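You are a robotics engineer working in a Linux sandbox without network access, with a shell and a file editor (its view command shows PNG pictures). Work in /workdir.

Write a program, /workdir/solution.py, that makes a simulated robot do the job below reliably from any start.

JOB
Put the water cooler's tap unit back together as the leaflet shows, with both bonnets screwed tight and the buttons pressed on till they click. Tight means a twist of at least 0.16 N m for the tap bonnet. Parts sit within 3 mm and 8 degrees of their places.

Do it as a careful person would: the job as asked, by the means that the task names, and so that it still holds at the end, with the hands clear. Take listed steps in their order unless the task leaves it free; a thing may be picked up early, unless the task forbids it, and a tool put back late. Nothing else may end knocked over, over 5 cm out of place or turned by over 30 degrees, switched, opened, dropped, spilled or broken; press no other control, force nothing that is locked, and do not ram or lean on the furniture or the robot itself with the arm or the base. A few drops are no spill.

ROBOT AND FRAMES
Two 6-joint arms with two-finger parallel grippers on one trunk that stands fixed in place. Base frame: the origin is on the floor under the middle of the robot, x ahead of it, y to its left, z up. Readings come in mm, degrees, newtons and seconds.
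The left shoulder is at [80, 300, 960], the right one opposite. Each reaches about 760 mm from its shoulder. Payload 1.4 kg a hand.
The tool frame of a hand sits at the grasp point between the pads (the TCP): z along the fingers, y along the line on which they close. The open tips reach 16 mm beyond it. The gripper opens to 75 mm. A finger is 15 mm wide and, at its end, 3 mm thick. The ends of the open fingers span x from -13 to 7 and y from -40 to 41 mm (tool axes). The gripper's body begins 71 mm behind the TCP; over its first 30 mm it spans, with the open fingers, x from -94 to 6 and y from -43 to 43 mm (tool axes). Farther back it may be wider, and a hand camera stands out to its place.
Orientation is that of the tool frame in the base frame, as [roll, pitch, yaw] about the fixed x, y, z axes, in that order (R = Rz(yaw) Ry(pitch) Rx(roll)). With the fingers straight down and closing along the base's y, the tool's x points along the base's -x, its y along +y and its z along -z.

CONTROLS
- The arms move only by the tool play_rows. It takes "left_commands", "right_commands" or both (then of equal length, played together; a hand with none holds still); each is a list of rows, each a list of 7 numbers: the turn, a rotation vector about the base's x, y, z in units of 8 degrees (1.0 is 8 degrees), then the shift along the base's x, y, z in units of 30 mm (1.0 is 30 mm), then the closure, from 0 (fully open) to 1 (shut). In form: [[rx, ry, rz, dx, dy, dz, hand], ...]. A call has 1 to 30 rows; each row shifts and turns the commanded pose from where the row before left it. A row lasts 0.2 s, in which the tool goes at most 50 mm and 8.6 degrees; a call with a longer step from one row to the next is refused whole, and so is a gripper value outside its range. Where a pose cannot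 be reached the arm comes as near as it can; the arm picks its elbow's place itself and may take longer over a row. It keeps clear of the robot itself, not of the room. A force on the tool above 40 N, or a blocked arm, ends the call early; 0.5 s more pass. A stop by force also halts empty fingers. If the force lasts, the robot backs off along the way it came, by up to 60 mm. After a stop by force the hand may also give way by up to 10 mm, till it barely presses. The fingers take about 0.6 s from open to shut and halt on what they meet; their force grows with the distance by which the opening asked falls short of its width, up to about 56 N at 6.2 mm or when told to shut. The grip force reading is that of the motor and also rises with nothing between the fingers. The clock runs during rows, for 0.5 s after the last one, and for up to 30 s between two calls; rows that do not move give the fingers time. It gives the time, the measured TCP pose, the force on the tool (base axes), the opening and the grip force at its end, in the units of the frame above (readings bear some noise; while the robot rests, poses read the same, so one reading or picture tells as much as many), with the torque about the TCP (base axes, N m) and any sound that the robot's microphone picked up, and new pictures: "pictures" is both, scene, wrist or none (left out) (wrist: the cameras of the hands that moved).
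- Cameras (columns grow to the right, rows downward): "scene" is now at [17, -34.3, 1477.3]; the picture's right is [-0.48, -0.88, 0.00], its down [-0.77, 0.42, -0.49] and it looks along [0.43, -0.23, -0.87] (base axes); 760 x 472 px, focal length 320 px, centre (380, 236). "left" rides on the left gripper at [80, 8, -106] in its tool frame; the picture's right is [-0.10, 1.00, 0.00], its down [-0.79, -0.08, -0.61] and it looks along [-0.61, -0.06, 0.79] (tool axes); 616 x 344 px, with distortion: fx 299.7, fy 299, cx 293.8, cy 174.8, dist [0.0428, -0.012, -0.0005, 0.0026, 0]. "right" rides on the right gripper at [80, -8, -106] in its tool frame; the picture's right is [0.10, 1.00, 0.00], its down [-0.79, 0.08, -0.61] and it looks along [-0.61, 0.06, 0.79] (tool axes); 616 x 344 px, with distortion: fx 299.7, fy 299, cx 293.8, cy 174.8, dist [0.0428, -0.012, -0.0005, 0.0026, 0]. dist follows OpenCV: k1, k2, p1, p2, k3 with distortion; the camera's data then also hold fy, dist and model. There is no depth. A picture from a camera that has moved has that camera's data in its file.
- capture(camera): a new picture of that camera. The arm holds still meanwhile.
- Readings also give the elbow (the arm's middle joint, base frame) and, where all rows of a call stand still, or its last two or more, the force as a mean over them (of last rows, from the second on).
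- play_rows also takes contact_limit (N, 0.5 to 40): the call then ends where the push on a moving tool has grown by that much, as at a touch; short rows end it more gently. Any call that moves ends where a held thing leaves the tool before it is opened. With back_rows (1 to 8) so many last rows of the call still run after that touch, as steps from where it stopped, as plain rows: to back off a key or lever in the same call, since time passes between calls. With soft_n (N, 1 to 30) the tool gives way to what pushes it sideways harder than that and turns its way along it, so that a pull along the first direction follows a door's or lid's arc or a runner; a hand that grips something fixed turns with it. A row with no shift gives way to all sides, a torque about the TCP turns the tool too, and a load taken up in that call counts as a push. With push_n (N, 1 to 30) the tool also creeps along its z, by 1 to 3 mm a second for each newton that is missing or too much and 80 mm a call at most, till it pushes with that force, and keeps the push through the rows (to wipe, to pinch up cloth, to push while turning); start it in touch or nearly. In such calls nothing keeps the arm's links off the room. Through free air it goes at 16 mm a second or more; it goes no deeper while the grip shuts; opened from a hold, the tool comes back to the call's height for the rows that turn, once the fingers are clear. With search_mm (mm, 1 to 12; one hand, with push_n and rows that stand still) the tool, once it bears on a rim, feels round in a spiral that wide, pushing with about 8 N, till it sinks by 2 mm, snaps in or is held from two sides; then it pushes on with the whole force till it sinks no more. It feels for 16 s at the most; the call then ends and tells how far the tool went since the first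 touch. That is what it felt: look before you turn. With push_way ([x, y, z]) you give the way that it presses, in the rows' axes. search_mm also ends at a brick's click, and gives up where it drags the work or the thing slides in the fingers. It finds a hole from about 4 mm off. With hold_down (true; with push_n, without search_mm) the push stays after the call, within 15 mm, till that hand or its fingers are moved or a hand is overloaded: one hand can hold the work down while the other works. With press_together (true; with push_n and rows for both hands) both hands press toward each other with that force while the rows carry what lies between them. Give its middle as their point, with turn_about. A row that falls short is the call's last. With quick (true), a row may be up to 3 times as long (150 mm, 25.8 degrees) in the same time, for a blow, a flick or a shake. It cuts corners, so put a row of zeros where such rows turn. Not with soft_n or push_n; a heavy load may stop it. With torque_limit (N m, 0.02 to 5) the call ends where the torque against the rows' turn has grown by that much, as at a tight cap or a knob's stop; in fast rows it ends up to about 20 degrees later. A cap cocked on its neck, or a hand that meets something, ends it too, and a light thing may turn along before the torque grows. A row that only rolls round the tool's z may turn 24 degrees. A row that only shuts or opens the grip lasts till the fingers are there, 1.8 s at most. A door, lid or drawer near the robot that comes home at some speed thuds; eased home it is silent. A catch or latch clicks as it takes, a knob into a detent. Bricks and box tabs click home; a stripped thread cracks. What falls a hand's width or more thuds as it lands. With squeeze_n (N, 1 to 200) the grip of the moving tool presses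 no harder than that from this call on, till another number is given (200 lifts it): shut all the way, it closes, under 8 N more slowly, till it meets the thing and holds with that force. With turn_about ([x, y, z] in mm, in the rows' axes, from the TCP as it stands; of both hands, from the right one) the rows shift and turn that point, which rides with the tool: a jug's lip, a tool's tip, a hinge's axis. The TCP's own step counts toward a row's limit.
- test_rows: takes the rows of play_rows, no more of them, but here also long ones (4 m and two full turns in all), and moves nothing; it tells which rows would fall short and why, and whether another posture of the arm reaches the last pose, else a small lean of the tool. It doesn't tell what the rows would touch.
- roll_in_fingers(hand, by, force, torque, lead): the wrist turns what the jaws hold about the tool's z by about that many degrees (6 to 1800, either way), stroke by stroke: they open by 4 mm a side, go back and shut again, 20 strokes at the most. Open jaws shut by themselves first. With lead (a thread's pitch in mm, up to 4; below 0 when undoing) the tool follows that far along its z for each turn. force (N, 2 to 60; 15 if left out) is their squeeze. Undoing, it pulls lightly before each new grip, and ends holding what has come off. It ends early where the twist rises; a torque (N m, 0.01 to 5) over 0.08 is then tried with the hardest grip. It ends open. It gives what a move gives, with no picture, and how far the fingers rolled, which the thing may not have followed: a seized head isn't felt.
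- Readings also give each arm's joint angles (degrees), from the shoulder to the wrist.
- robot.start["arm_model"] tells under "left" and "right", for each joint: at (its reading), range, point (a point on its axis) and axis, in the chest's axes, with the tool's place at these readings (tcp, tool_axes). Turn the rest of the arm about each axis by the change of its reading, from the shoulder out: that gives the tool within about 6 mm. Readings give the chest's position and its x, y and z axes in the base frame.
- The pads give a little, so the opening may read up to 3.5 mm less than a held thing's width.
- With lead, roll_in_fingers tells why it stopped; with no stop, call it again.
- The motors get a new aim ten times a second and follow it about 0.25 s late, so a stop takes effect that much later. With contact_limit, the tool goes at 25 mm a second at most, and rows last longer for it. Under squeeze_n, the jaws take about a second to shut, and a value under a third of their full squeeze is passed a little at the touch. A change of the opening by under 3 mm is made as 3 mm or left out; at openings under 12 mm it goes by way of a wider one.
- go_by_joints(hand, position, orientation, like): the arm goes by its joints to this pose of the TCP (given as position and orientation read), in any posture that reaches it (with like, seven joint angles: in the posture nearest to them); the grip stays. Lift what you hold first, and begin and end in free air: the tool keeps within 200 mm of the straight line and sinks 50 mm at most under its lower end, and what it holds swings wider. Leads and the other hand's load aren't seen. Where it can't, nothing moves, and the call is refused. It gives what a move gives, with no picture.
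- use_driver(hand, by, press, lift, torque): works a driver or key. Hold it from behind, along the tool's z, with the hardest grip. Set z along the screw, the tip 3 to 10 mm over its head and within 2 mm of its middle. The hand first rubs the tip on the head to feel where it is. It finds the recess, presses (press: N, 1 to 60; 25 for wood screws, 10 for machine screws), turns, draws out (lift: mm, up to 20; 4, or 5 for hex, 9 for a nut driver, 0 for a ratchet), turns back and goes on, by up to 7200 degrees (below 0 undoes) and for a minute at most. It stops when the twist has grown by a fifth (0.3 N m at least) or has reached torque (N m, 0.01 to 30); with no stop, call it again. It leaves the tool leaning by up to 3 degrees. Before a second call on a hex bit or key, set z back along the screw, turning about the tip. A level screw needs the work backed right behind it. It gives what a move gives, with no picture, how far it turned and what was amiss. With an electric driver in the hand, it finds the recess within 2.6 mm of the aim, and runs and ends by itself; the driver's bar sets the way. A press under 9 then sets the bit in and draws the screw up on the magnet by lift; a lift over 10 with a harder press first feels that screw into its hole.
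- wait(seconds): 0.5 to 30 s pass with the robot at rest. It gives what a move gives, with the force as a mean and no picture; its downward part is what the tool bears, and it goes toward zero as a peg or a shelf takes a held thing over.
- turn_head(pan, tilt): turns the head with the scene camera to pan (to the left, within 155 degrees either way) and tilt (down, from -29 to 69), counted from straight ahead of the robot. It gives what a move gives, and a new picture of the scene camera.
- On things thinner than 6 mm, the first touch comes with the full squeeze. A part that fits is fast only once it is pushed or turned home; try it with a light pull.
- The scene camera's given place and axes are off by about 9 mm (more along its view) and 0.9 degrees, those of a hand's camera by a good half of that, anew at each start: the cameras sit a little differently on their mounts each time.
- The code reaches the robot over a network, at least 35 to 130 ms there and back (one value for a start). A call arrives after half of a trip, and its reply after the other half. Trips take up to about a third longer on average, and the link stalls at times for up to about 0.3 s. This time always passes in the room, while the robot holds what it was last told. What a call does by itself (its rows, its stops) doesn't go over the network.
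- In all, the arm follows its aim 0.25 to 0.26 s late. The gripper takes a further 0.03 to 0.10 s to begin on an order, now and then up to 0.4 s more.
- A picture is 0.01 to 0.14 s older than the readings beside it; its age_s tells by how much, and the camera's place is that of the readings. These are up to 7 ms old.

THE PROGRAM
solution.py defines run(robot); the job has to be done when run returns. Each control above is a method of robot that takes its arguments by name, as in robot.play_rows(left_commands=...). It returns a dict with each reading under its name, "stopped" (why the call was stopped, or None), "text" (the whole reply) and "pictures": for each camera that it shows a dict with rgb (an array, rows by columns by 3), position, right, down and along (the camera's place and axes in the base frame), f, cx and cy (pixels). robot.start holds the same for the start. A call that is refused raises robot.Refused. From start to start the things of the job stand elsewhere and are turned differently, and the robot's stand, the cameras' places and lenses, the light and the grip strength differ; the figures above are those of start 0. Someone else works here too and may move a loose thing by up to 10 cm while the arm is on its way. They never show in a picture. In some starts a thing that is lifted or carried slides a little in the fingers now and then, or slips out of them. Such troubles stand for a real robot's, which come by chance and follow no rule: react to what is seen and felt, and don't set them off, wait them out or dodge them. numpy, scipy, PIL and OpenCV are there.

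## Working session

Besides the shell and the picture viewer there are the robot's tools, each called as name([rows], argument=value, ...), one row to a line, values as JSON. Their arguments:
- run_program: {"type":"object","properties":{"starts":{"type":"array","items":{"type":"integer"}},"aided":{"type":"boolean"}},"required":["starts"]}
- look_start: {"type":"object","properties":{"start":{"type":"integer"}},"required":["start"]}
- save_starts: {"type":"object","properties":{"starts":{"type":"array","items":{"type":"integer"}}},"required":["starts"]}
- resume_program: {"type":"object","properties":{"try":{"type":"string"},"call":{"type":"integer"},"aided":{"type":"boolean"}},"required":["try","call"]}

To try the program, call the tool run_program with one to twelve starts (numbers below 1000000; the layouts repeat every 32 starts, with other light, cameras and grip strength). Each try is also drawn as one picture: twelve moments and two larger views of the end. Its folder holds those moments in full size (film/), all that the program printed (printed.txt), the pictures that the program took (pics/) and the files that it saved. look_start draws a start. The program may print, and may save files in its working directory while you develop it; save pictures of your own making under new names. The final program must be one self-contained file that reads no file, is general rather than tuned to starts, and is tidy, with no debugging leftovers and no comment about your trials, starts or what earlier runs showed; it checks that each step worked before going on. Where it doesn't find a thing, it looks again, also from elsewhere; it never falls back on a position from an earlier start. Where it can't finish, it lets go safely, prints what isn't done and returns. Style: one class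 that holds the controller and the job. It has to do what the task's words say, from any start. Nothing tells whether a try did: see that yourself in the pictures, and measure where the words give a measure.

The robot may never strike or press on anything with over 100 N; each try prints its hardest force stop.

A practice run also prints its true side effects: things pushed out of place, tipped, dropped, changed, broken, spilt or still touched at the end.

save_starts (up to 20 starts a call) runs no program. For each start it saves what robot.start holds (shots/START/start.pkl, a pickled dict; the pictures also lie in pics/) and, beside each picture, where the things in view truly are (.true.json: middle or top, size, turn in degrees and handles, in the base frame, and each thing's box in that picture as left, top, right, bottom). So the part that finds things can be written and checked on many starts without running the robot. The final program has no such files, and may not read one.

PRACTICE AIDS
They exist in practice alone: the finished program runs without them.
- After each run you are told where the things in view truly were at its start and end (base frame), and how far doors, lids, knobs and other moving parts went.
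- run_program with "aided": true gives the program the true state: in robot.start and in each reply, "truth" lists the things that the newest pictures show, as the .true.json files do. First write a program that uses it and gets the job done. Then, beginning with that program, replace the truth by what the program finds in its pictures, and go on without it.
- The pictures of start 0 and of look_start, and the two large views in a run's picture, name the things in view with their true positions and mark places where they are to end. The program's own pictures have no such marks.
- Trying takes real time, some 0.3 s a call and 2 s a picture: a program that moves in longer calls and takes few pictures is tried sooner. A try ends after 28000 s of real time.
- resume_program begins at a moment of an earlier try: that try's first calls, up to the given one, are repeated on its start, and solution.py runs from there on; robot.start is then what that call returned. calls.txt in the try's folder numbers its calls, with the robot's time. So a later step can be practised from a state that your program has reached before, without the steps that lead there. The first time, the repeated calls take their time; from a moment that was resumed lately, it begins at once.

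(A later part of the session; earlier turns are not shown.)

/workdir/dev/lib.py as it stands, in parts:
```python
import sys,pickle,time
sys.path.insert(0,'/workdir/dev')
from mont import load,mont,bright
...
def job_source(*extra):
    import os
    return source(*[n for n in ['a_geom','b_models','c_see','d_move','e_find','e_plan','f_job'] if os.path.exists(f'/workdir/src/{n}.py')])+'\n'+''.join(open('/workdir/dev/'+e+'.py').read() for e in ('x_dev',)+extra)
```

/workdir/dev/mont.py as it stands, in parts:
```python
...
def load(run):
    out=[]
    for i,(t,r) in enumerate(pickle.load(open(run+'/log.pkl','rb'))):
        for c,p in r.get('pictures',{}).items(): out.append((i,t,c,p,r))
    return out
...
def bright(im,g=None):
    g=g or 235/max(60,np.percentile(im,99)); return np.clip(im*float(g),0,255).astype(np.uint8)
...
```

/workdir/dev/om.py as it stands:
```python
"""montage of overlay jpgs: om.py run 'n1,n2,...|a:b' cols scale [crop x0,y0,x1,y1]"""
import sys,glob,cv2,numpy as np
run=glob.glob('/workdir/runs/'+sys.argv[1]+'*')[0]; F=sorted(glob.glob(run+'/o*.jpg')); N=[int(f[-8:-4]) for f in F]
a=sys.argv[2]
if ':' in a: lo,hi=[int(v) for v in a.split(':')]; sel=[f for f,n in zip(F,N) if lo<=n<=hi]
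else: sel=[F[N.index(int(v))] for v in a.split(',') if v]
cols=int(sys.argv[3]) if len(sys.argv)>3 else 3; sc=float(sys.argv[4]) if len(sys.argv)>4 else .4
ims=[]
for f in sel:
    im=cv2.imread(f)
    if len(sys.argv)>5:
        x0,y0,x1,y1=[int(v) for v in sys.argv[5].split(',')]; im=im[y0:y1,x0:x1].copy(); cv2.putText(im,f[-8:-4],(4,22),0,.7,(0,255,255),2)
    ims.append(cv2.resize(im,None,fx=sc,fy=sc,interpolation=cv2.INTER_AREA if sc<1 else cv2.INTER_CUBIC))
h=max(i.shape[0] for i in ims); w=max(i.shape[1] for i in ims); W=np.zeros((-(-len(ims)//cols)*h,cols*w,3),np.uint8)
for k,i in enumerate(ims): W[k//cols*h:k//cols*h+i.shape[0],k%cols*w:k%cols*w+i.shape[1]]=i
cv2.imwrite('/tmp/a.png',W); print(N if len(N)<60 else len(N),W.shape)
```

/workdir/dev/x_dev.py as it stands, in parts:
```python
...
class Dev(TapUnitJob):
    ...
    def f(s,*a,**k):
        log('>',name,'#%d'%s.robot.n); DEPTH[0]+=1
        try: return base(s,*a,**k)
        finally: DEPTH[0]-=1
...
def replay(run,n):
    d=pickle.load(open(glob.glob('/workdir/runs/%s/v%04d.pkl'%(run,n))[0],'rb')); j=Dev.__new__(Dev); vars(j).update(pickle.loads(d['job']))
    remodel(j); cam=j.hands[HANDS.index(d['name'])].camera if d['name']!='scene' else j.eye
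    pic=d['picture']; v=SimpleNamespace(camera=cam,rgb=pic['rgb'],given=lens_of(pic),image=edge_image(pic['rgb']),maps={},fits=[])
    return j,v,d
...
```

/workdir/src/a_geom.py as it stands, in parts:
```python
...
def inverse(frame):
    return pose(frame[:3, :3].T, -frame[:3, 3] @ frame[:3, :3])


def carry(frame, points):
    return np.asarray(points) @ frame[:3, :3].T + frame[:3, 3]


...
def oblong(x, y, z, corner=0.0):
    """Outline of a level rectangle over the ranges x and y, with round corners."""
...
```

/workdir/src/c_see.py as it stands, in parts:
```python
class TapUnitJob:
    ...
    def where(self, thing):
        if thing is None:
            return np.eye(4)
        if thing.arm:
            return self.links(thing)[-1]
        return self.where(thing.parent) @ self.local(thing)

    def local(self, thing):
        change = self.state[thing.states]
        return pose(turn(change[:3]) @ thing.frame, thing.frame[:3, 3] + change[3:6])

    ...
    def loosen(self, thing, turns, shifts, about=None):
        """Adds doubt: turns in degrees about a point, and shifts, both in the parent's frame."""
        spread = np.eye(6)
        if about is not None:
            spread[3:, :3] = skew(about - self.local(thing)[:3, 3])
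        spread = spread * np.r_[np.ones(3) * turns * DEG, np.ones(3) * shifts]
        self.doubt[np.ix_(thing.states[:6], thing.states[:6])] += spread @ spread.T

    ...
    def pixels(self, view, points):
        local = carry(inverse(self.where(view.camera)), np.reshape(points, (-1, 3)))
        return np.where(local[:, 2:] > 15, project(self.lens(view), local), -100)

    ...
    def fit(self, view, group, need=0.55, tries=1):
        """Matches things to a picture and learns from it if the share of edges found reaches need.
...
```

```bash
cd /workdir; for s in 8 4; do sed -n '/CHECKPOINT grille0/,$p' runs/024_start$s/dev.txt | cut -c1-190 | sed 's/unit:[0-9.]* //g' | head -42; echo; done; grep -c . runs/024_start0/dev.txt; grep -E 'gap|PLAN|CHECK' runs/024_start*/dev.txt | cut -c9-140
```

```text
 CHECKPOINT grille0 call 137 t 256.7 cpu 27
 PLAN grille 0 right grasp 29 lean -35 rating 14.6 to [-0.9 -0.  35.7] [-0.2  0.   1. ] 1s
 > take #140
  #143 r gril:1.00 grille@mat [-157.  -103.6   10. ] ax[0. 0.] y0.6 TRUE d[-1.4  2.1 -0.5] tilt 0
  settle 1 [-0.  -0.2  0.2  0.8 -0.7 -0.3] 
  #146 r gril:1.00 grille@mat [-157.  -103.4   10. ] ax[0. 0.] y0.6 TRUE d[-1.4  2.2 -0.5] tilt 0
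  #148 r gril:1.00 grille@mat [-157.  -103.5   10. ] ax[0. 0.] y0.5 TRUE d[-1.5  2.  -0.5] tilt 0
  settle 2 [-0.   0.7  0.6  0.1  0.6 -0.2] 
  #154 r gril:1.00 grille@right [-162.9 -111.9   53.8] ax[0.  0.8] y179.9 TRUE d[-1.2  1.4  0.3] tilt 1
 > mate #154
  #157 r gril:0.98 grille@right [-4.9 -8.1 61.1] ax[-12.1   1.5] y179.6 TRUE d[-1.1  0.  -0.5] tilt 12
  #160 r gril:1.00 grille@right [-0.9 -1.6 49.7] ax[-14.1   0.9] y-179.5 TRUE d[-1.2 -0.4  0.1] tilt 14
  #161 l gril:0.98 pan:0.49 pan:0.47 grille@right [-1.  -1.6 49.6] ax[-13.9   0.9] y-179.4 TRUE d[-1.2 -0.7 -0. ] tilt 14
  settle 6 [-0.   0.8  0.2  0.4 -0.1 -0.8] 
  #168 r gril:1.00 pan:1.00 grille@right [-1.5  1.  49.4] ax[-14.8  -0.1] y-179.5 TRUE d[-0.8 -0.4 -0.2] tilt 15
  #169 l gril:0.98 pan:0.69 grille@right [-1.5  1.  49.1] ax[-14.7  -0. ] y-179.5 TRUE d[-0.7 -0.3  0.4] tilt 15
  settle 6 [-0.1  0.8  0.3  0.2  0.3  0.7] 
  nudge #176 [-0.   0.9 -0.1  1.   0.4  0.6] h 5.7 F[-0.4  0.4 -0.8] T[-0.1  -0.01  0.  ] op 57.4
  nudge #177 [-0.3  1.2 -0.1  0.6 -0.9 -5.2] h 4.8 F[-0.7  0.5  0.6] T[-0.14  0.06  0.03] op 57.4
  nudge #178 [-0.5  1.3 -0.1  0.5 -0.9 -5.9] h 4.9 F[-1.3 -0.9  1.4] T[-0.1   0.09  0.01] op 57.4
  nudge #179 [-0.6  1.3 -0.2  0.6 -1.1 -6.2] h 5.2 F[-1.7 -1.6  1.7] T[-0.12  0.1  -0.02] op 57.4
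  > tuck #179
  #182 r gril:1.00 pan:0.92 grille@right [-3.3  0.7 41.6] ax[-14.9  -0.6] y-179.7 TRUE d[-0.6 -0.7 -0. ] tilt 15
  #183 l gril:0.95 pan:0.53 pan:0.88 grille@right [-3.4  0.7 41.5] ax[-14.8  -0.5] y-179.6 TRUE d[-0.6 -0.7 -0.2] tilt 15
  gap 6.6
  #185 r gril:1.00 grille@right [-4.2  0.6 51.8] ax[-15.3  -0.7] y-179.8 TRUE d[-0.8 -0.1  0.1] tilt 15
  #186 l gril:0.96 pan:0.94 grille@right [-4.3  0.6 51.6] ax[-15.2  -0.5] y-179.7 TRUE d[-0.3 -1.  -0. ] tilt 15
  settle 8 [ 1.8  0.3  0.  -0.2  0.2 -0.8] FAIL
  #195 r gril:0.99 grille@right [-3.2 -3.3 49. ] ax[-14.3   1.6] y-178.9 TRUE d[-0.2 -0.6 -0.6] tilt 14
  #196 l gril:0.97 pan:0.44 grille@right [-3.4 -3.3 49.1] ax[-14.3   1.6] y-178.8 TRUE d[-0.3 -0.7 -0.5] tilt 14
  settle 8 [ 1.   0.2 -0.1 -0.4 -0.3 -0.4] 
  nudge #205 [ 1.1  0.4 -0.  -1.8 -0.2 -1.3] h 8.7 F[-0.8  0.3 -1.4] T[-0.09  0.01  0.01] op 57.4
  nudge #206 [ 1.  -0.   0.4 -2.  -0.5 -3.2] h 5.9 F[-0.8  0.2 -0.3] T[-0.04  0.04 -0.02] op 57.4
  nudge #207 [ 0.7 -0.2  0.3 -1.3 -1.5 -5. ] h 5.0 F[-0.5 -0.3  0.4] T[ 0.01  0.01 -0.04] op 57.4
  nudge #208 [ 0.7  0.1  0.3 -2.4 -0.7 -4.8] h 3.8 F[0.2 1.  0.4] T[-0.07  0.03 -0.04] op 57.4
  nudge #209 [ 0.7  0.1  0.3 -2.4 -1.1 -4.5] h 3.5 F[ 0.8 -0.3 -0.1] T[ 0.01  0.09 -0.01] op 57.4
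  nudge #210 [ 0.8  0.4  0.2 -2.5 -1.6 -5.2] h 3.2 F[-0.5  0.9  0.8] T[-0.04  0.06 -0.01] op 57.4
  > tuck #210
  #213 r gril:1.00 grille@right [-3.  -2.2 41.8] ax[-15.4  -0.3] y-179.8 TRUE d[-0.1 -0.7  0.1] tilt 15
  #214 l gril:0.98 grille@right [-3.1 -2.1 41.6] ax[-15.4  -0.1] y-179.7 TRUE d[-0.1 -0.6 -0.1] tilt 15
  gap 6.0
  #216 r gril:1.00 grille@right [-2.2 -2.3 53.6] ax[-15.9  -0.3] y-179.9 TRUE d[-0.3 -0.5 -0.1] tilt 16

 CHECKPOINT grille0 call 131 t 243.4 cpu 30
 PLAN grille 0 right grasp 30 lean -20 rating 13.4 to [-1.4  0.  37.7] [-0.3 -0.   1. ] 1s
 > take #135
  #138 r gril:1.00 grille@mat [-157.9 -104.9   10. ] ax[0. 0.] y-0.0 TRUE d[-0.3 -0.2 -0.5] tilt 0
  settle 1 [ 0.9  0.4 -0.  -1.2  0.3  0.1] 
  #141 r gril:1.00 grille@mat [-157.9 -105.3   10.1] ax[0. 0.] y0.0 TRUE d[-0.3 -0.5 -0.4] tilt 0
  #143 r gril:1.00 grille@mat [-158.1 -104.8   10.1] ax[0. 0.] y0.0 TRUE d[-0.5 -0.1 -0.4] tilt 0
  settle 2 [-1.  -0.5 -0.6 -0.5  0.2 -0.3] 
  #149 r gril:0.98 grille@right [-157.1 -109.7   57.2] ax[ 0.9 -0.2] y-179.2 TRUE d[-0.4 -2.   0.7] tilt 0
 > mate #149
  #151 r gril:0.98 grille@right [-2.3 -5.4 68.7] ax[-17.1   1.2] y179.9 TRUE d[ 0.2 -0.5  0. ] tilt 18
  #155 r gril:1.00 grille@right [-4.  -2.9 52.9] ax[-16.8   0.8] y179.7 TRUE d[-0.5 -1.   0.2] tilt 17
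  #156 l gril:0.97 pan:0.82 grille@right [-4.  -2.9 52.7] ax[-17.   1.] y179.7 TRUE d[-0.5 -1.  -0. ] tilt 17
  settle 3 [-0.  -0.   0.1  0.2  0.2  0.9] 
  #160 r gril:0.99 grille@right [ 0.3  0.6 50. ] ax[-17.6  -0.1] y179.6 TRUE d[-0.2 -0.6  0.3] tilt 18
  #161 l gril:0.96 pan:0.63 grille@right [ 0.5  0.6 49.8] ax[-17.6  -0. ] y179.5 TRUE d[-0.1 -0.6  0.1] tilt 18
  settle 5 [-0.4 -0.2  0.1  0.1 -0.3  0.6] 
  nudge #167 [-0.3 -0.4  0.2  0.4 -0.7  0.2] h 6.2 F[-0.8 -1.2 -0.3] T[-0.12  0.01  0.02] op 57.3
  nudge #168 [-0.4 -0.1 -0.2  0.5 -0.7 -5.4] h 5.7 F[-3.2 -1.3  1.6] T[-0.1   0.1   0.04] op 57.3
  nudge #169 [-0.4 -0.1 -0.1  0.4 -0.3 -5.7] h 5.4 F[-3.7 -1.2  2.3] T[-0.12  0.13 -0.02] op 57.3
  > tuck #169
  #172 r gril:1.00 grille@right [-1.3  1.3 44.1] ax[-18.3  -0.7] y179.1 TRUE d[ 0.2 -0.9  0.3] tilt 19
  #173 l gril:0.96 pan:0.71 grille@right [-1.3  1.3 43.8] ax[-18.3  -0.5] y179.2 TRUE d[ 0.1 -0.9  0.1] tilt 19
  gap 7.9
  #175 r gril:0.99 grille@right [-2.6  1.  47.6] ax[-17.9  -0.4] y179.0 TRUE d[ 1.6 -0.7  0.8] tilt 18
  #176 l gril:0.95 pan:0.67 grille@right [-2.8  0.9 47.4] ax[-17.8  -0.3] y179.2 TRUE d[ 0.5 -0.   0.7] tilt 18
  settle 8 [ 0.3  0.5  0.   1.7 -0.5  2.3] FAIL
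  #185 r gril:0.99 grille@right [ 0.2 -1.  48.7] ax[-18.    0.5] y179.2 TRUE d[ 0.6  0.4 -0. ] tilt 18
  #186 l gril:0.98 pan:0.78 grille@right [ 0.1 -1.  48.6] ax[-18.    0.5] y179.3 TRUE d[ 0.5  0.3 -0.1] tilt 18
  settle 8 [-0.6  0.7 -0.1 -0.   0.4 -1.4] 
  nudge #195 [-0.6  0.4 -0.2  0.7 -0.1  1.6] h 6.8 F[-0.7 -0.7 -1.2] T[-0.12 -0.02 -0.04] op 57.3
  nudge #196 [-0.7  0.4 -0.2  0.5 -0.2 -5. ] h 5.9 F[-2.5 -0.2  1.9] T[-0.14  0.04 -0.04] op 57.3
  nudge #197 [-1.   0.5 -0.3  0.3 -0.6 -6.4] h 6.3 F[-2.4 -0.8  1.6] T[-0.07  0.08  0.03] op 57.3
  nudge #198 [-1.4  0.2 -0.1  0.4 -1.8 -6.4] h 6.7 F[-2.1 -1.2  2.1] T[-0.09  0.1   0.06] op 57.3
  > tuck #198
  #201 r gril:1.00 grille@right [-3.8  0.9 43.8] ax[-18.1  -0.4] y179.4 TRUE d[ 0.5 -0.   0.1] tilt 18
  #202 l gril:0.97 pan:0.66 grille@right [-3.9  0.8 43.6] ax[-18.1  -0.2] y179.5 TRUE d[ 0.4 -0.  -0.1] tilt 18
  gap 7.2
  #204 r gril:0.99 grille@right [-4.9  1.1 49.1] ax[-17.4  -0.3] y179.7 TRUE d[0.4 0.2 0.3] tilt 18
  #205 l gril:0.97 pan:0.67 grille@right [-4.9  1.1 48.8] ax[-17.4  -0.2] y179.8 TRUE d[-0.6  0.2  0.1] tilt 18
  settle 7 [-0.1  0.5  0.1  0.3 -0.2  0.4] 
  #213 r gril:0.98 pan:0.42 pan:0.25 grille@right [ 1.   0.5 50.8] ax[-18.2   0.1] y179.2 TRUE d[ 0.3 -0.4  0.1] tilt 19

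251
_start0/dev.txt: CHECKPOINT pan0 call 109 t 360.4 cpu 101
_start0/dev.txt: PLAN pan 0 left grasp 7 lean 45 rating 19.5 to [-0.9 -0.  19.2] [-0.2  0.   1. ] 1s
_start0/dev.txt:  gap 3.1
_start0/dev.txt:  gap 2.4
_start0/dev.txt: CHECKPOINT float0 call 190 t 460.5 cpu 110
_start0/dev.txt: PLAN float 0 right grasp 7 lean 53 rating 19.0 to [-0.   0.  16.8] [-0.1  0.   1. ] 1s
_start0/dev.txt:  gap 2.5
_start0/dev.txt:  gap 3.6
_start0/dev.txt:  gap 1.3
_start0/dev.txt: CHECKPOINT grille0 call 269 t 563.5 cpu 122
_start0/dev.txt: PLAN grille 0 right grasp 30 lean -20 rating 15.0 to [-1.4  0.  37.7] [-0.3  0.   1. ] 0s
_start0/dev.txt:  gap 8.6
_start0/dev.txt:  gap 6.2
_start0/dev.txt:  gap 7.1
_start0/dev.txt:  gap 7.0
_start0/dev.txt:  gap 6.9
_start0/dev.txt:  gap 7.2
_start4/dev.txt: CHECKPOINT pan0 call 36 t 96.4 cpu 19
_start4/dev.txt: PLAN pan 0 left grasp 7 lean 45 rating 19.8 to [-0.9  0.  19.2] [-0.2 -0.   1. ] 1s
_start4/dev.txt:  gap 1.7
_start4/dev.txt: CHECKPOINT float0 call 85 t 168.4 cpu 24
_start4/dev.txt: PLAN float 0 right grasp 7 lean 53 rating 18.7 to [-0.   0.  16.8] [-0.1  0.   1. ] 1s
_start4/dev.txt:  gap 0.8
_start4/dev.txt: CHECKPOINT grille0 call 131 t 243.4 cpu 30
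_start4/dev.txt: PLAN grille 0 right grasp 30 lean -20 rating 13.4 to [-1.4  0.  37.7] [-0.3 -0.   1. ] 1s
_start4/dev.txt:  gap 7.9
_start4/dev.txt:  gap 7.2
_start4/dev.txt:  gap 8.9
_start4/dev.txt:  gap -0.3
_start8/dev.txt: CHECKPOINT pan0 call 37 t 104.8 cpu 16
_start8/dev.txt: PLAN pan 0 right grasp 59 lean 20 rating 18.4 to [-1.4  0.  21.2] [-0.3 -0.   1. ] 1s
_start8/dev.txt:  gap 2.4
_start8/dev.txt: CHECKPOINT float0 call 90 t 176.9 cpu 20
_start8/dev.txt: PLAN float 0 right grasp 7 lean 53 rating 18.3 to [-0.   0.  16.8] [-0.1 -0.   1. ] 2s
_start8/dev.txt:  gap 0.6
_start8/dev.txt: CHECKPOINT grille0 call 137 t 256.7 cpu 27
_start8/dev.txt: PLAN grille 0 right grasp 29 lean -35 rating 14.6 to [-0.9 -0.  35.7] [-0.2  0.   1. ] 1s
_start8/dev.txt:  gap 6.6
_start8/dev.txt:  gap 6.0
_start8/dev.txt:  gap 6.7
_start8/dev.txt:  gap 7.0
_start8/dev.txt:  gap 0.3
_start8/dev.txt: PLAN grille 0 right grasp 29 lean -35 rating 15.1 to [-1.4  0.  37.7] [-0.3  0.   1. ] 1s
_start8/dev.txt:  gap -1.3
_start8/dev.txt: PLAN grille 0 right grasp 29 lean -35 rating 14.8 to [-1.4  0.  37.7] [-0.3 -0.   1. ] 0s
```

```bash
cd /workdir; export OMP_NUM_THREADS=1; rm -f /tmp/a.png; python3 - <<'E'
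import pickle,cv2,numpy as np,sys
sys.path.insert(0,'dev')
from mont import bright
ims=[]
for run,n in (('024_start4',172),('024_start4',173),('024_start8',182),('024_start8',183)):
    d=pickle.load(open(f'runs/{run}/v{n:04d}.pkl','rb')); im=bright(d['picture']['rgb'])[::-1,::-1]
    if d['name']=='left': im=cv2.resize(np.ascontiguousarray(im[120:292,150:458]),None,fx=2,fy=2,interpolation=cv2.INTER_CUBIC)
    ims.append(cv2.resize(np.ascontiguousarray(im),None,fx=1.4,fy=1.4,interpolation=cv2.INTER_CUBIC))
cv2.imwrite('/tmp/a.png',np.vstack([np.hstack(ims[:2]),np.hstack(ims[2:])])[...,::-1])
E
grep -A14 'gap -0.3' runs/024_start4/dev.txt | cut -c1-170; grep -B8 'gap -0.3' runs/024_start4/dev.txt | cut -c1-170
```

```text
  gap -0.3
 > leave_seated #253
  #256 r unit:0.66 unit:0.68 gril:0.21 gril:0.28 pan:0.27 pan:0.53 grille@unit [ 0.   0.  28.7] ax[0. 0.] y0.0 TRUE d[42.9  0.2 12.2] tilt 47
  #257 l unit:0.81 gril:0.27 gril:0.32 pan:0.37 pan:0.65 grille@unit [ 0.   0.  28.7] ax[0. 0.] y0.0 TRUE d[42.8  0.2 12.2] tilt 47
  #261 r unit:0.72 unit:0.73 gril:0.38 gril:0.26 grille@unit [ 0.   0.  28.7] ax[0. 0.] y-0.0 TRUE d[42.8  0.3 12.2] tilt 47
  TROUBLE #261 the grille fell off its seat
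 > hunt #261
  #267 r unit:0.80 
  #269 r unit:0.80 
  #271 r unit:0.79 
  locate 4 2.8 grille@mat [116.3 300.2   9. ] ax[ 0. -0.] y177.3 TRUE d[158.6 300.6 -16.5] tilt 47
  #275 l unit:0.95 
  locate 5 1.5 grille@mat [-276.6 -474.4    9. ] ax[0. 0.] y-94.0 TRUE d[-232.8 -474.6  -16.5] tilt 47
 TROUBLE #277 found no way to grasp the grille and seat it
 TROUBLE #277 found no way to grasp the grille and seat it
  #238 l unit:0.86 gril:0.91 pan:0.40 grille@right [-18.1  -0.1  51.5] ax[-17.8  -1.8] y177.9 TRUE d[ 0.3 -0.2 -0.2] tilt 18
  settle 8 [-1.8 -1.3 -0.2  0.2 -0.  -1.7] FAIL
  nudge #247 [-1.9 -1.3 -0.2  0.2 -1.5 -3. ] h 11.7 F[-0.2 -0.2 -0.1] T[-0.08  0.05  0.03] op 57.3
  nudge #248 [-1.1 -1.8  0.   0.1  1.   0.3] h 5.4 F[-0.4 -0.5 -0.2] T[-0.07  0.   -0.02] op 57.3
  nudge #249 [-1.4 -2.3 -0.1  1.7  0.3  0. ] h -0.6 F[-1.4  0.2 -1.1] T[-0.09  0.03  0.  ] op 57.3
  > tuck #249
  #252 r unit:0.53 unit:0.64 gril:0.99 grille@right [-24.6  -2.6  36.4] ax[-17.6   0.5] y178.0 TRUE d[-0.1 -0.2 -0.3] tilt 18
  #253 l unit:0.80 gril:0.99 pan:0.27 grille@right [-24.7  -2.6  36.4] ax[-17.6   0.6] y178.0 TRUE d[-0.2 -0.2 -0.4] tilt 18
  gap -0.3
```

View /tmp/a.png

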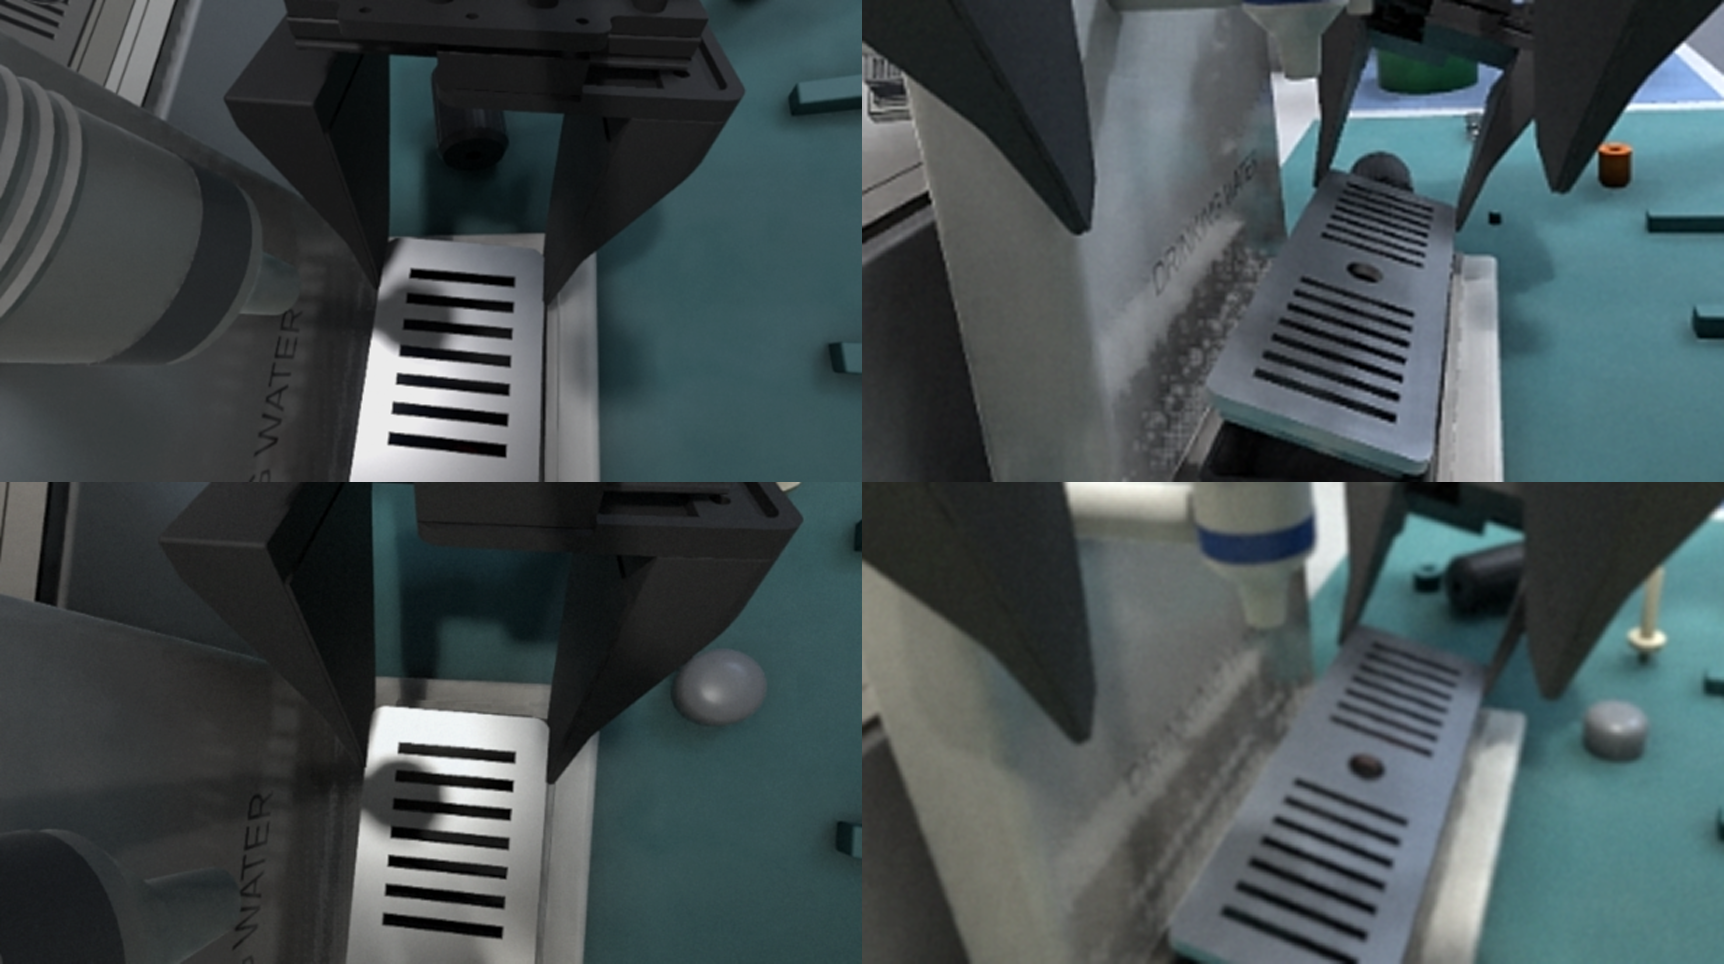

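```bash
cd /workdir; export OMP_NUM_THREADS=1 OPENBLAS_NUM_THREADS=1; rm -f /tmp/a.png; cat > /tmp/t2.py <<'E'
import sys; sys.path.insert(0,'/workdir/dev')
from lib import *
exec(job_source())
ims=[]
for run,n,pt in (('024_start4',156,(0,85,4)),('024_start4',173,(0,85,4)),('024_start8',161,(0,85,4)),('024_start0',None,None),('023_start8',96,(29,-85,4)),('024_start4',138,(0,-85,4))):
    if n is None: continue
    j,v,d=replay(run,n); j.robot=SimpleNamespace(truth=d['truth'],n=0)
    g=[p for p in j.parts if p.name=='grille'][0]; j.fit(v,[j.unit,j.mat]); j.loosen(g,1,1); s=j.fit(v,[g]); G=j.where(g)
    P=np.array(pt,float)
    if g.parent.arm and G[1,1]<0: P[:2]*=-1
    c=j.pixels(v,carry(G,P))[0].clip([60,40],[556,304]).astype(int); sc=7
    im=cv2.resize(bright(v.rgb)[c[1]-40:c[1]+40,c[0]-60:c[0]+60],None,fx=sc,fy=sc,interpolation=cv2.INTER_CUBIC)
    for ob,col in ((oblong((-29.1,29.1),(-85.2,85.2),9,5.3),(255,0,0)),(oblong((-29.1,29.1),(-85.2,85.2),5,5.3),(255,255,0)),(oblong((-26,26),(-82,82),0,3),(0,255,0))):
        for u in (j.pixels(v,carry(G,ob))-c+[60.5,40.5])*sc-.5: cv2.circle(im,tuple(u.astype(int).tolist()),2,col,-1)
    ims.append(np.ascontiguousarray(im[::-1,::-1]))
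    U=inverse(j.where(j.unit))
    if g.parent.arm:
        h=g.parent; print(run,n,s,'tips',[carry(U@j.where(f),f.model.corners)[carry(U@j.where(f),f.model.corners)[:,2].argmin()] for f in h.fingers],'lip',carry(U@G,[[26,82,0],[26,-82,0],[-26,82,0],[-26,-82,0]]).round(1).tolist(),j.local([p for p in j.parts if p.name=='pan'][0])[:3,3])
ims.append(ims[-1]*0)
cv2.imwrite('/tmp/a.png',np.vstack([np.hstack(ims[:2]),np.hstack(ims[2:4]),np.hstack(ims[4:6])])[...,::-1])
print([t for t in d['truth'] if 'grille' in t['name'] or 'pan' in t['name']])
E
python3 /tmp/t2.py
```

```text
024_start4 156 0.970108695652174 tips [array([ 21.7, -76.1,  65.2]), array([-35.5, -75.7,  47.8])] lip [[-29.7, -84.7, 46.1], [-28.2, 79.3, 43.7], [20.0, -84.9, 61.5], [21.4, 79.1, 59.2]] [-1.1  0.3 12.5]
024_start4 173 0.9539295392953929 tips [array([ 24.1, -72.3,  54.9]), array([-32.7, -71.4,  36.1])] lip [[-26.7, -80.4, 34.5], [-25.2, 83.6, 36.5], [22.6, -81.1, 51.1], [24.1, 82.9, 53.1]] [-1.5  0.8 12.5]
024_start8 161 0.9848484848484849 tips [array([ 26.6, -78.5,  60.9]), array([-31.5, -79.3,  45.9])] lip [[-25.1, -84.0, 45.0], [-27.0, 80.0, 41.9], [25.3, -83.1, 57.6], [23.4, 80.8, 54.5]] [ 0.1 -1.1 11.3]
[{'name': 'drip pan', 'centre': [593.0, -19.0, 764.0], 'size': [170.0, 58.0, 24.0], 'yaw': 90.0, 'tilt': 0, 'foot_top_z': [752.0, 776.0]}, {'name': 'drip grille', 'centre': [435.0, -125.0, 755.0], 'size': [170.0, 58.0, 9.0], 'yaw': -90.0, 'tilt': 0, 'foot_top_z': [750.0, 759.0]}]
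```

View /tmp/a.png

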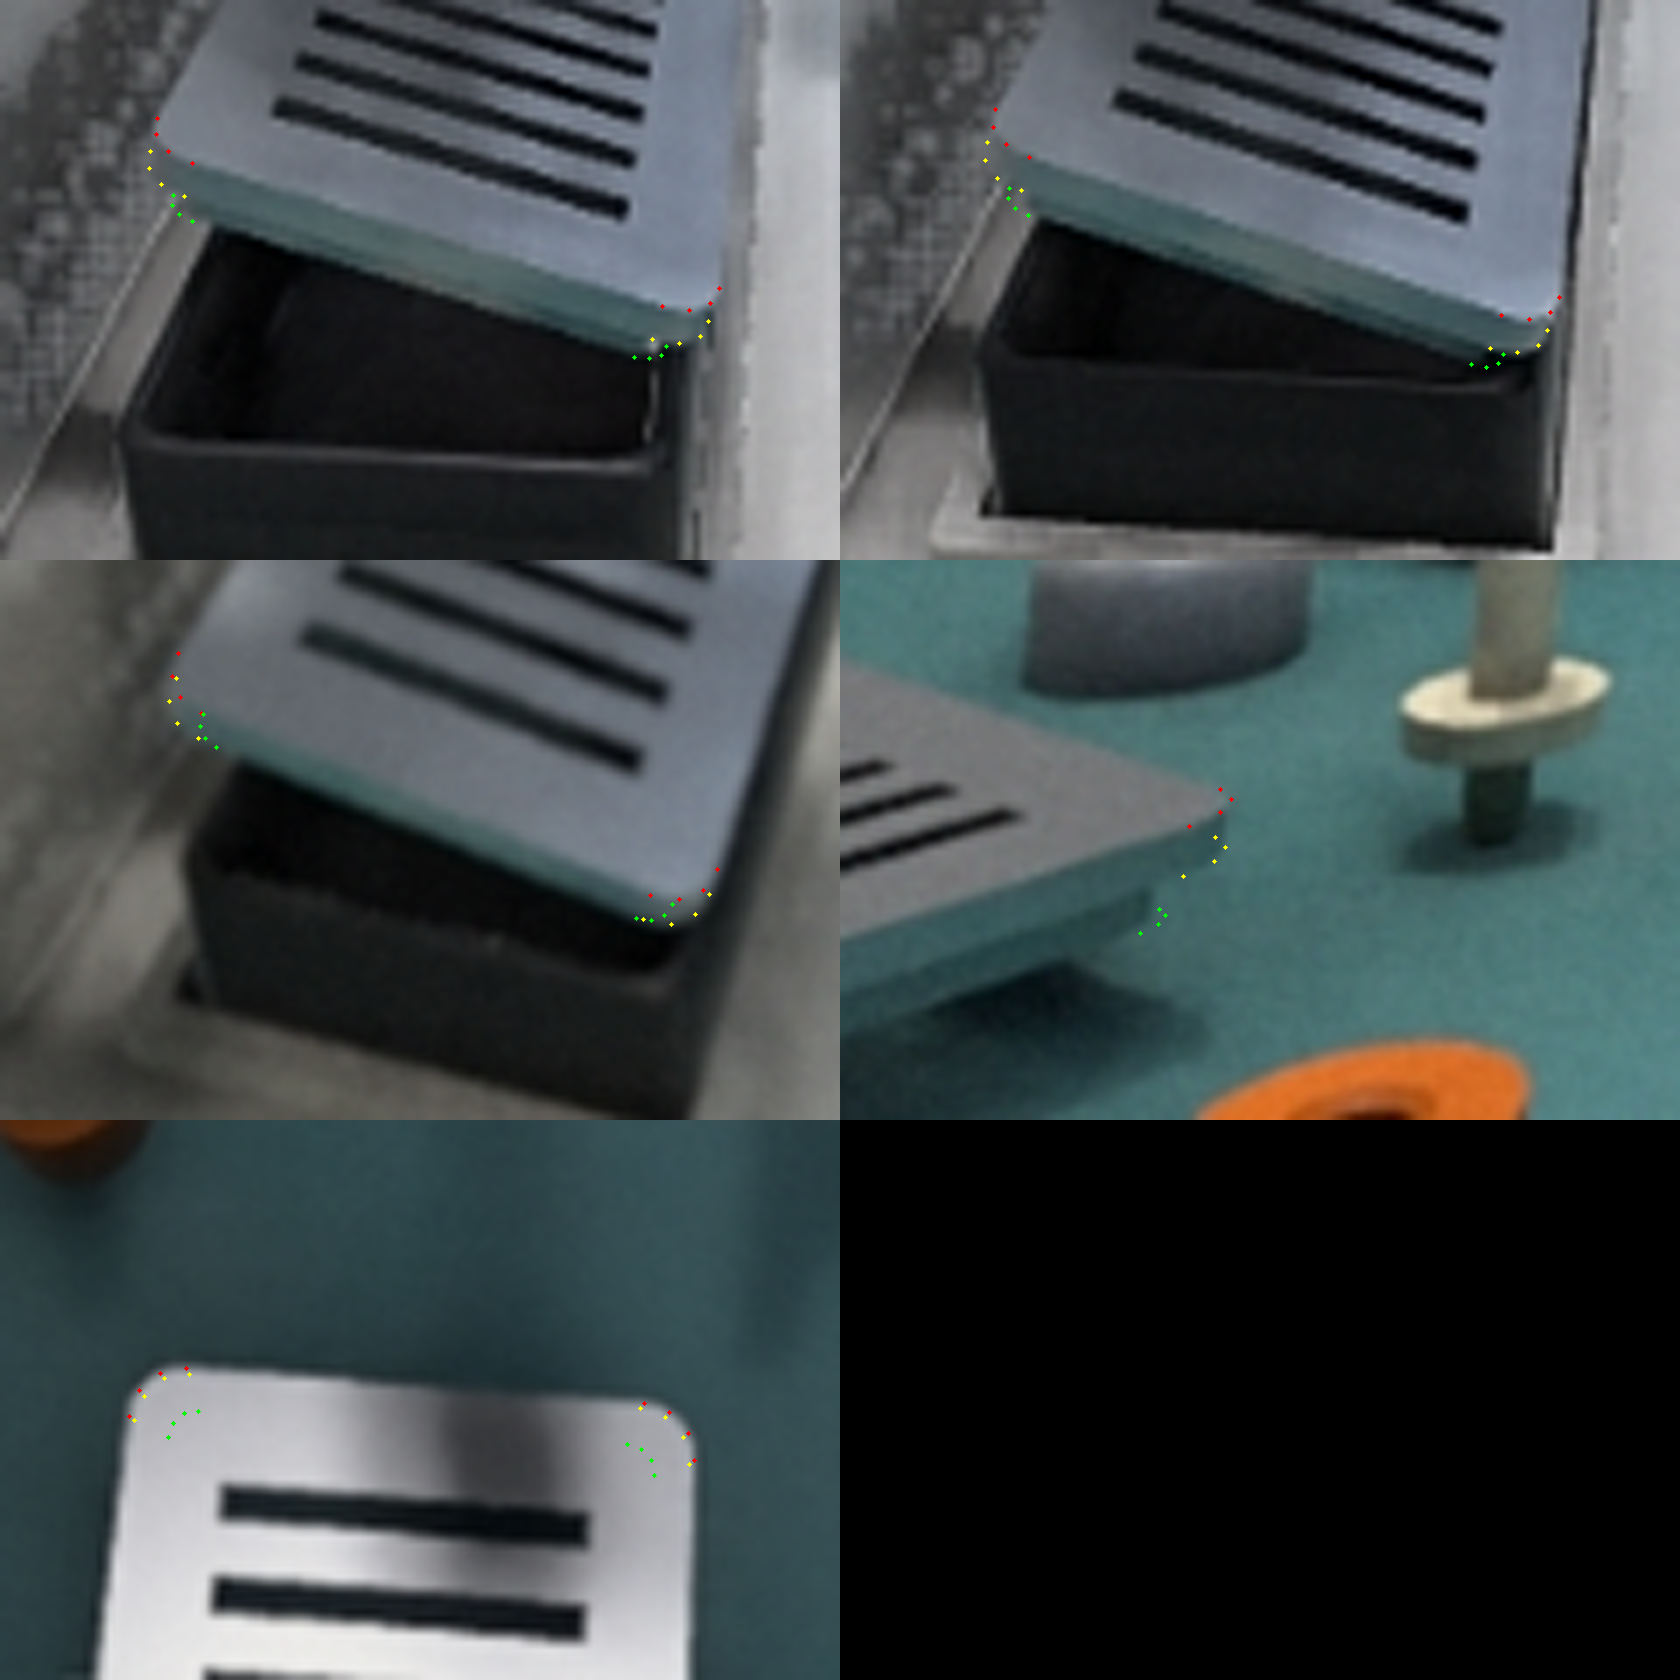

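```bash
cd /workdir; export OMP_NUM_THREADS=1; grep -E 'locate|hunt' runs/024_start0/dev.txt | cut -c1-130 | tail -12; rm -f /tmp/a.png; python3 dev/om.py 024_start0 1:45 4 0.36
```

```text
 locate 11 3.1 spring@mat [-136.9  278.     0.2] ax[0. 0.] y0.0 TRUE d[0.9 0.7 0.8] tilt 0
 > hunt #38
  locate 14 0.7 ('bonnet', array([645.4,  34.9, 757.4]))
  locate 15 0.6 ('bonnet', array([656.9,  27.9, 757.4]))
  locate 18 0.6 ('bonnet', array([657.7,  25.4, 757.4]))
  locate 21 0.6 ('bonnet', array([656.9,  27.6, 757.4]))
  locate 24 0.6 ('bonnet', array([657. ,  27.6, 757.4]))
  locate 27 0.6 ('bonnet', array([656.8,  27.7, 757.4]))
  locate 30 0.7 ('bonnet', array([645.1,  33.1, 757.4]))
  locate 31 0.6 ('bonnet', array([641.5,  31.1, 757.4]))
  locate 34 0.6 ('bonnet', array([647.7,  33.7, 757.4]))
  locate 36 0.6 ('bonnet', array([647.7,  33.7, 757.4]))
126 (1700, 2188, 3)
```

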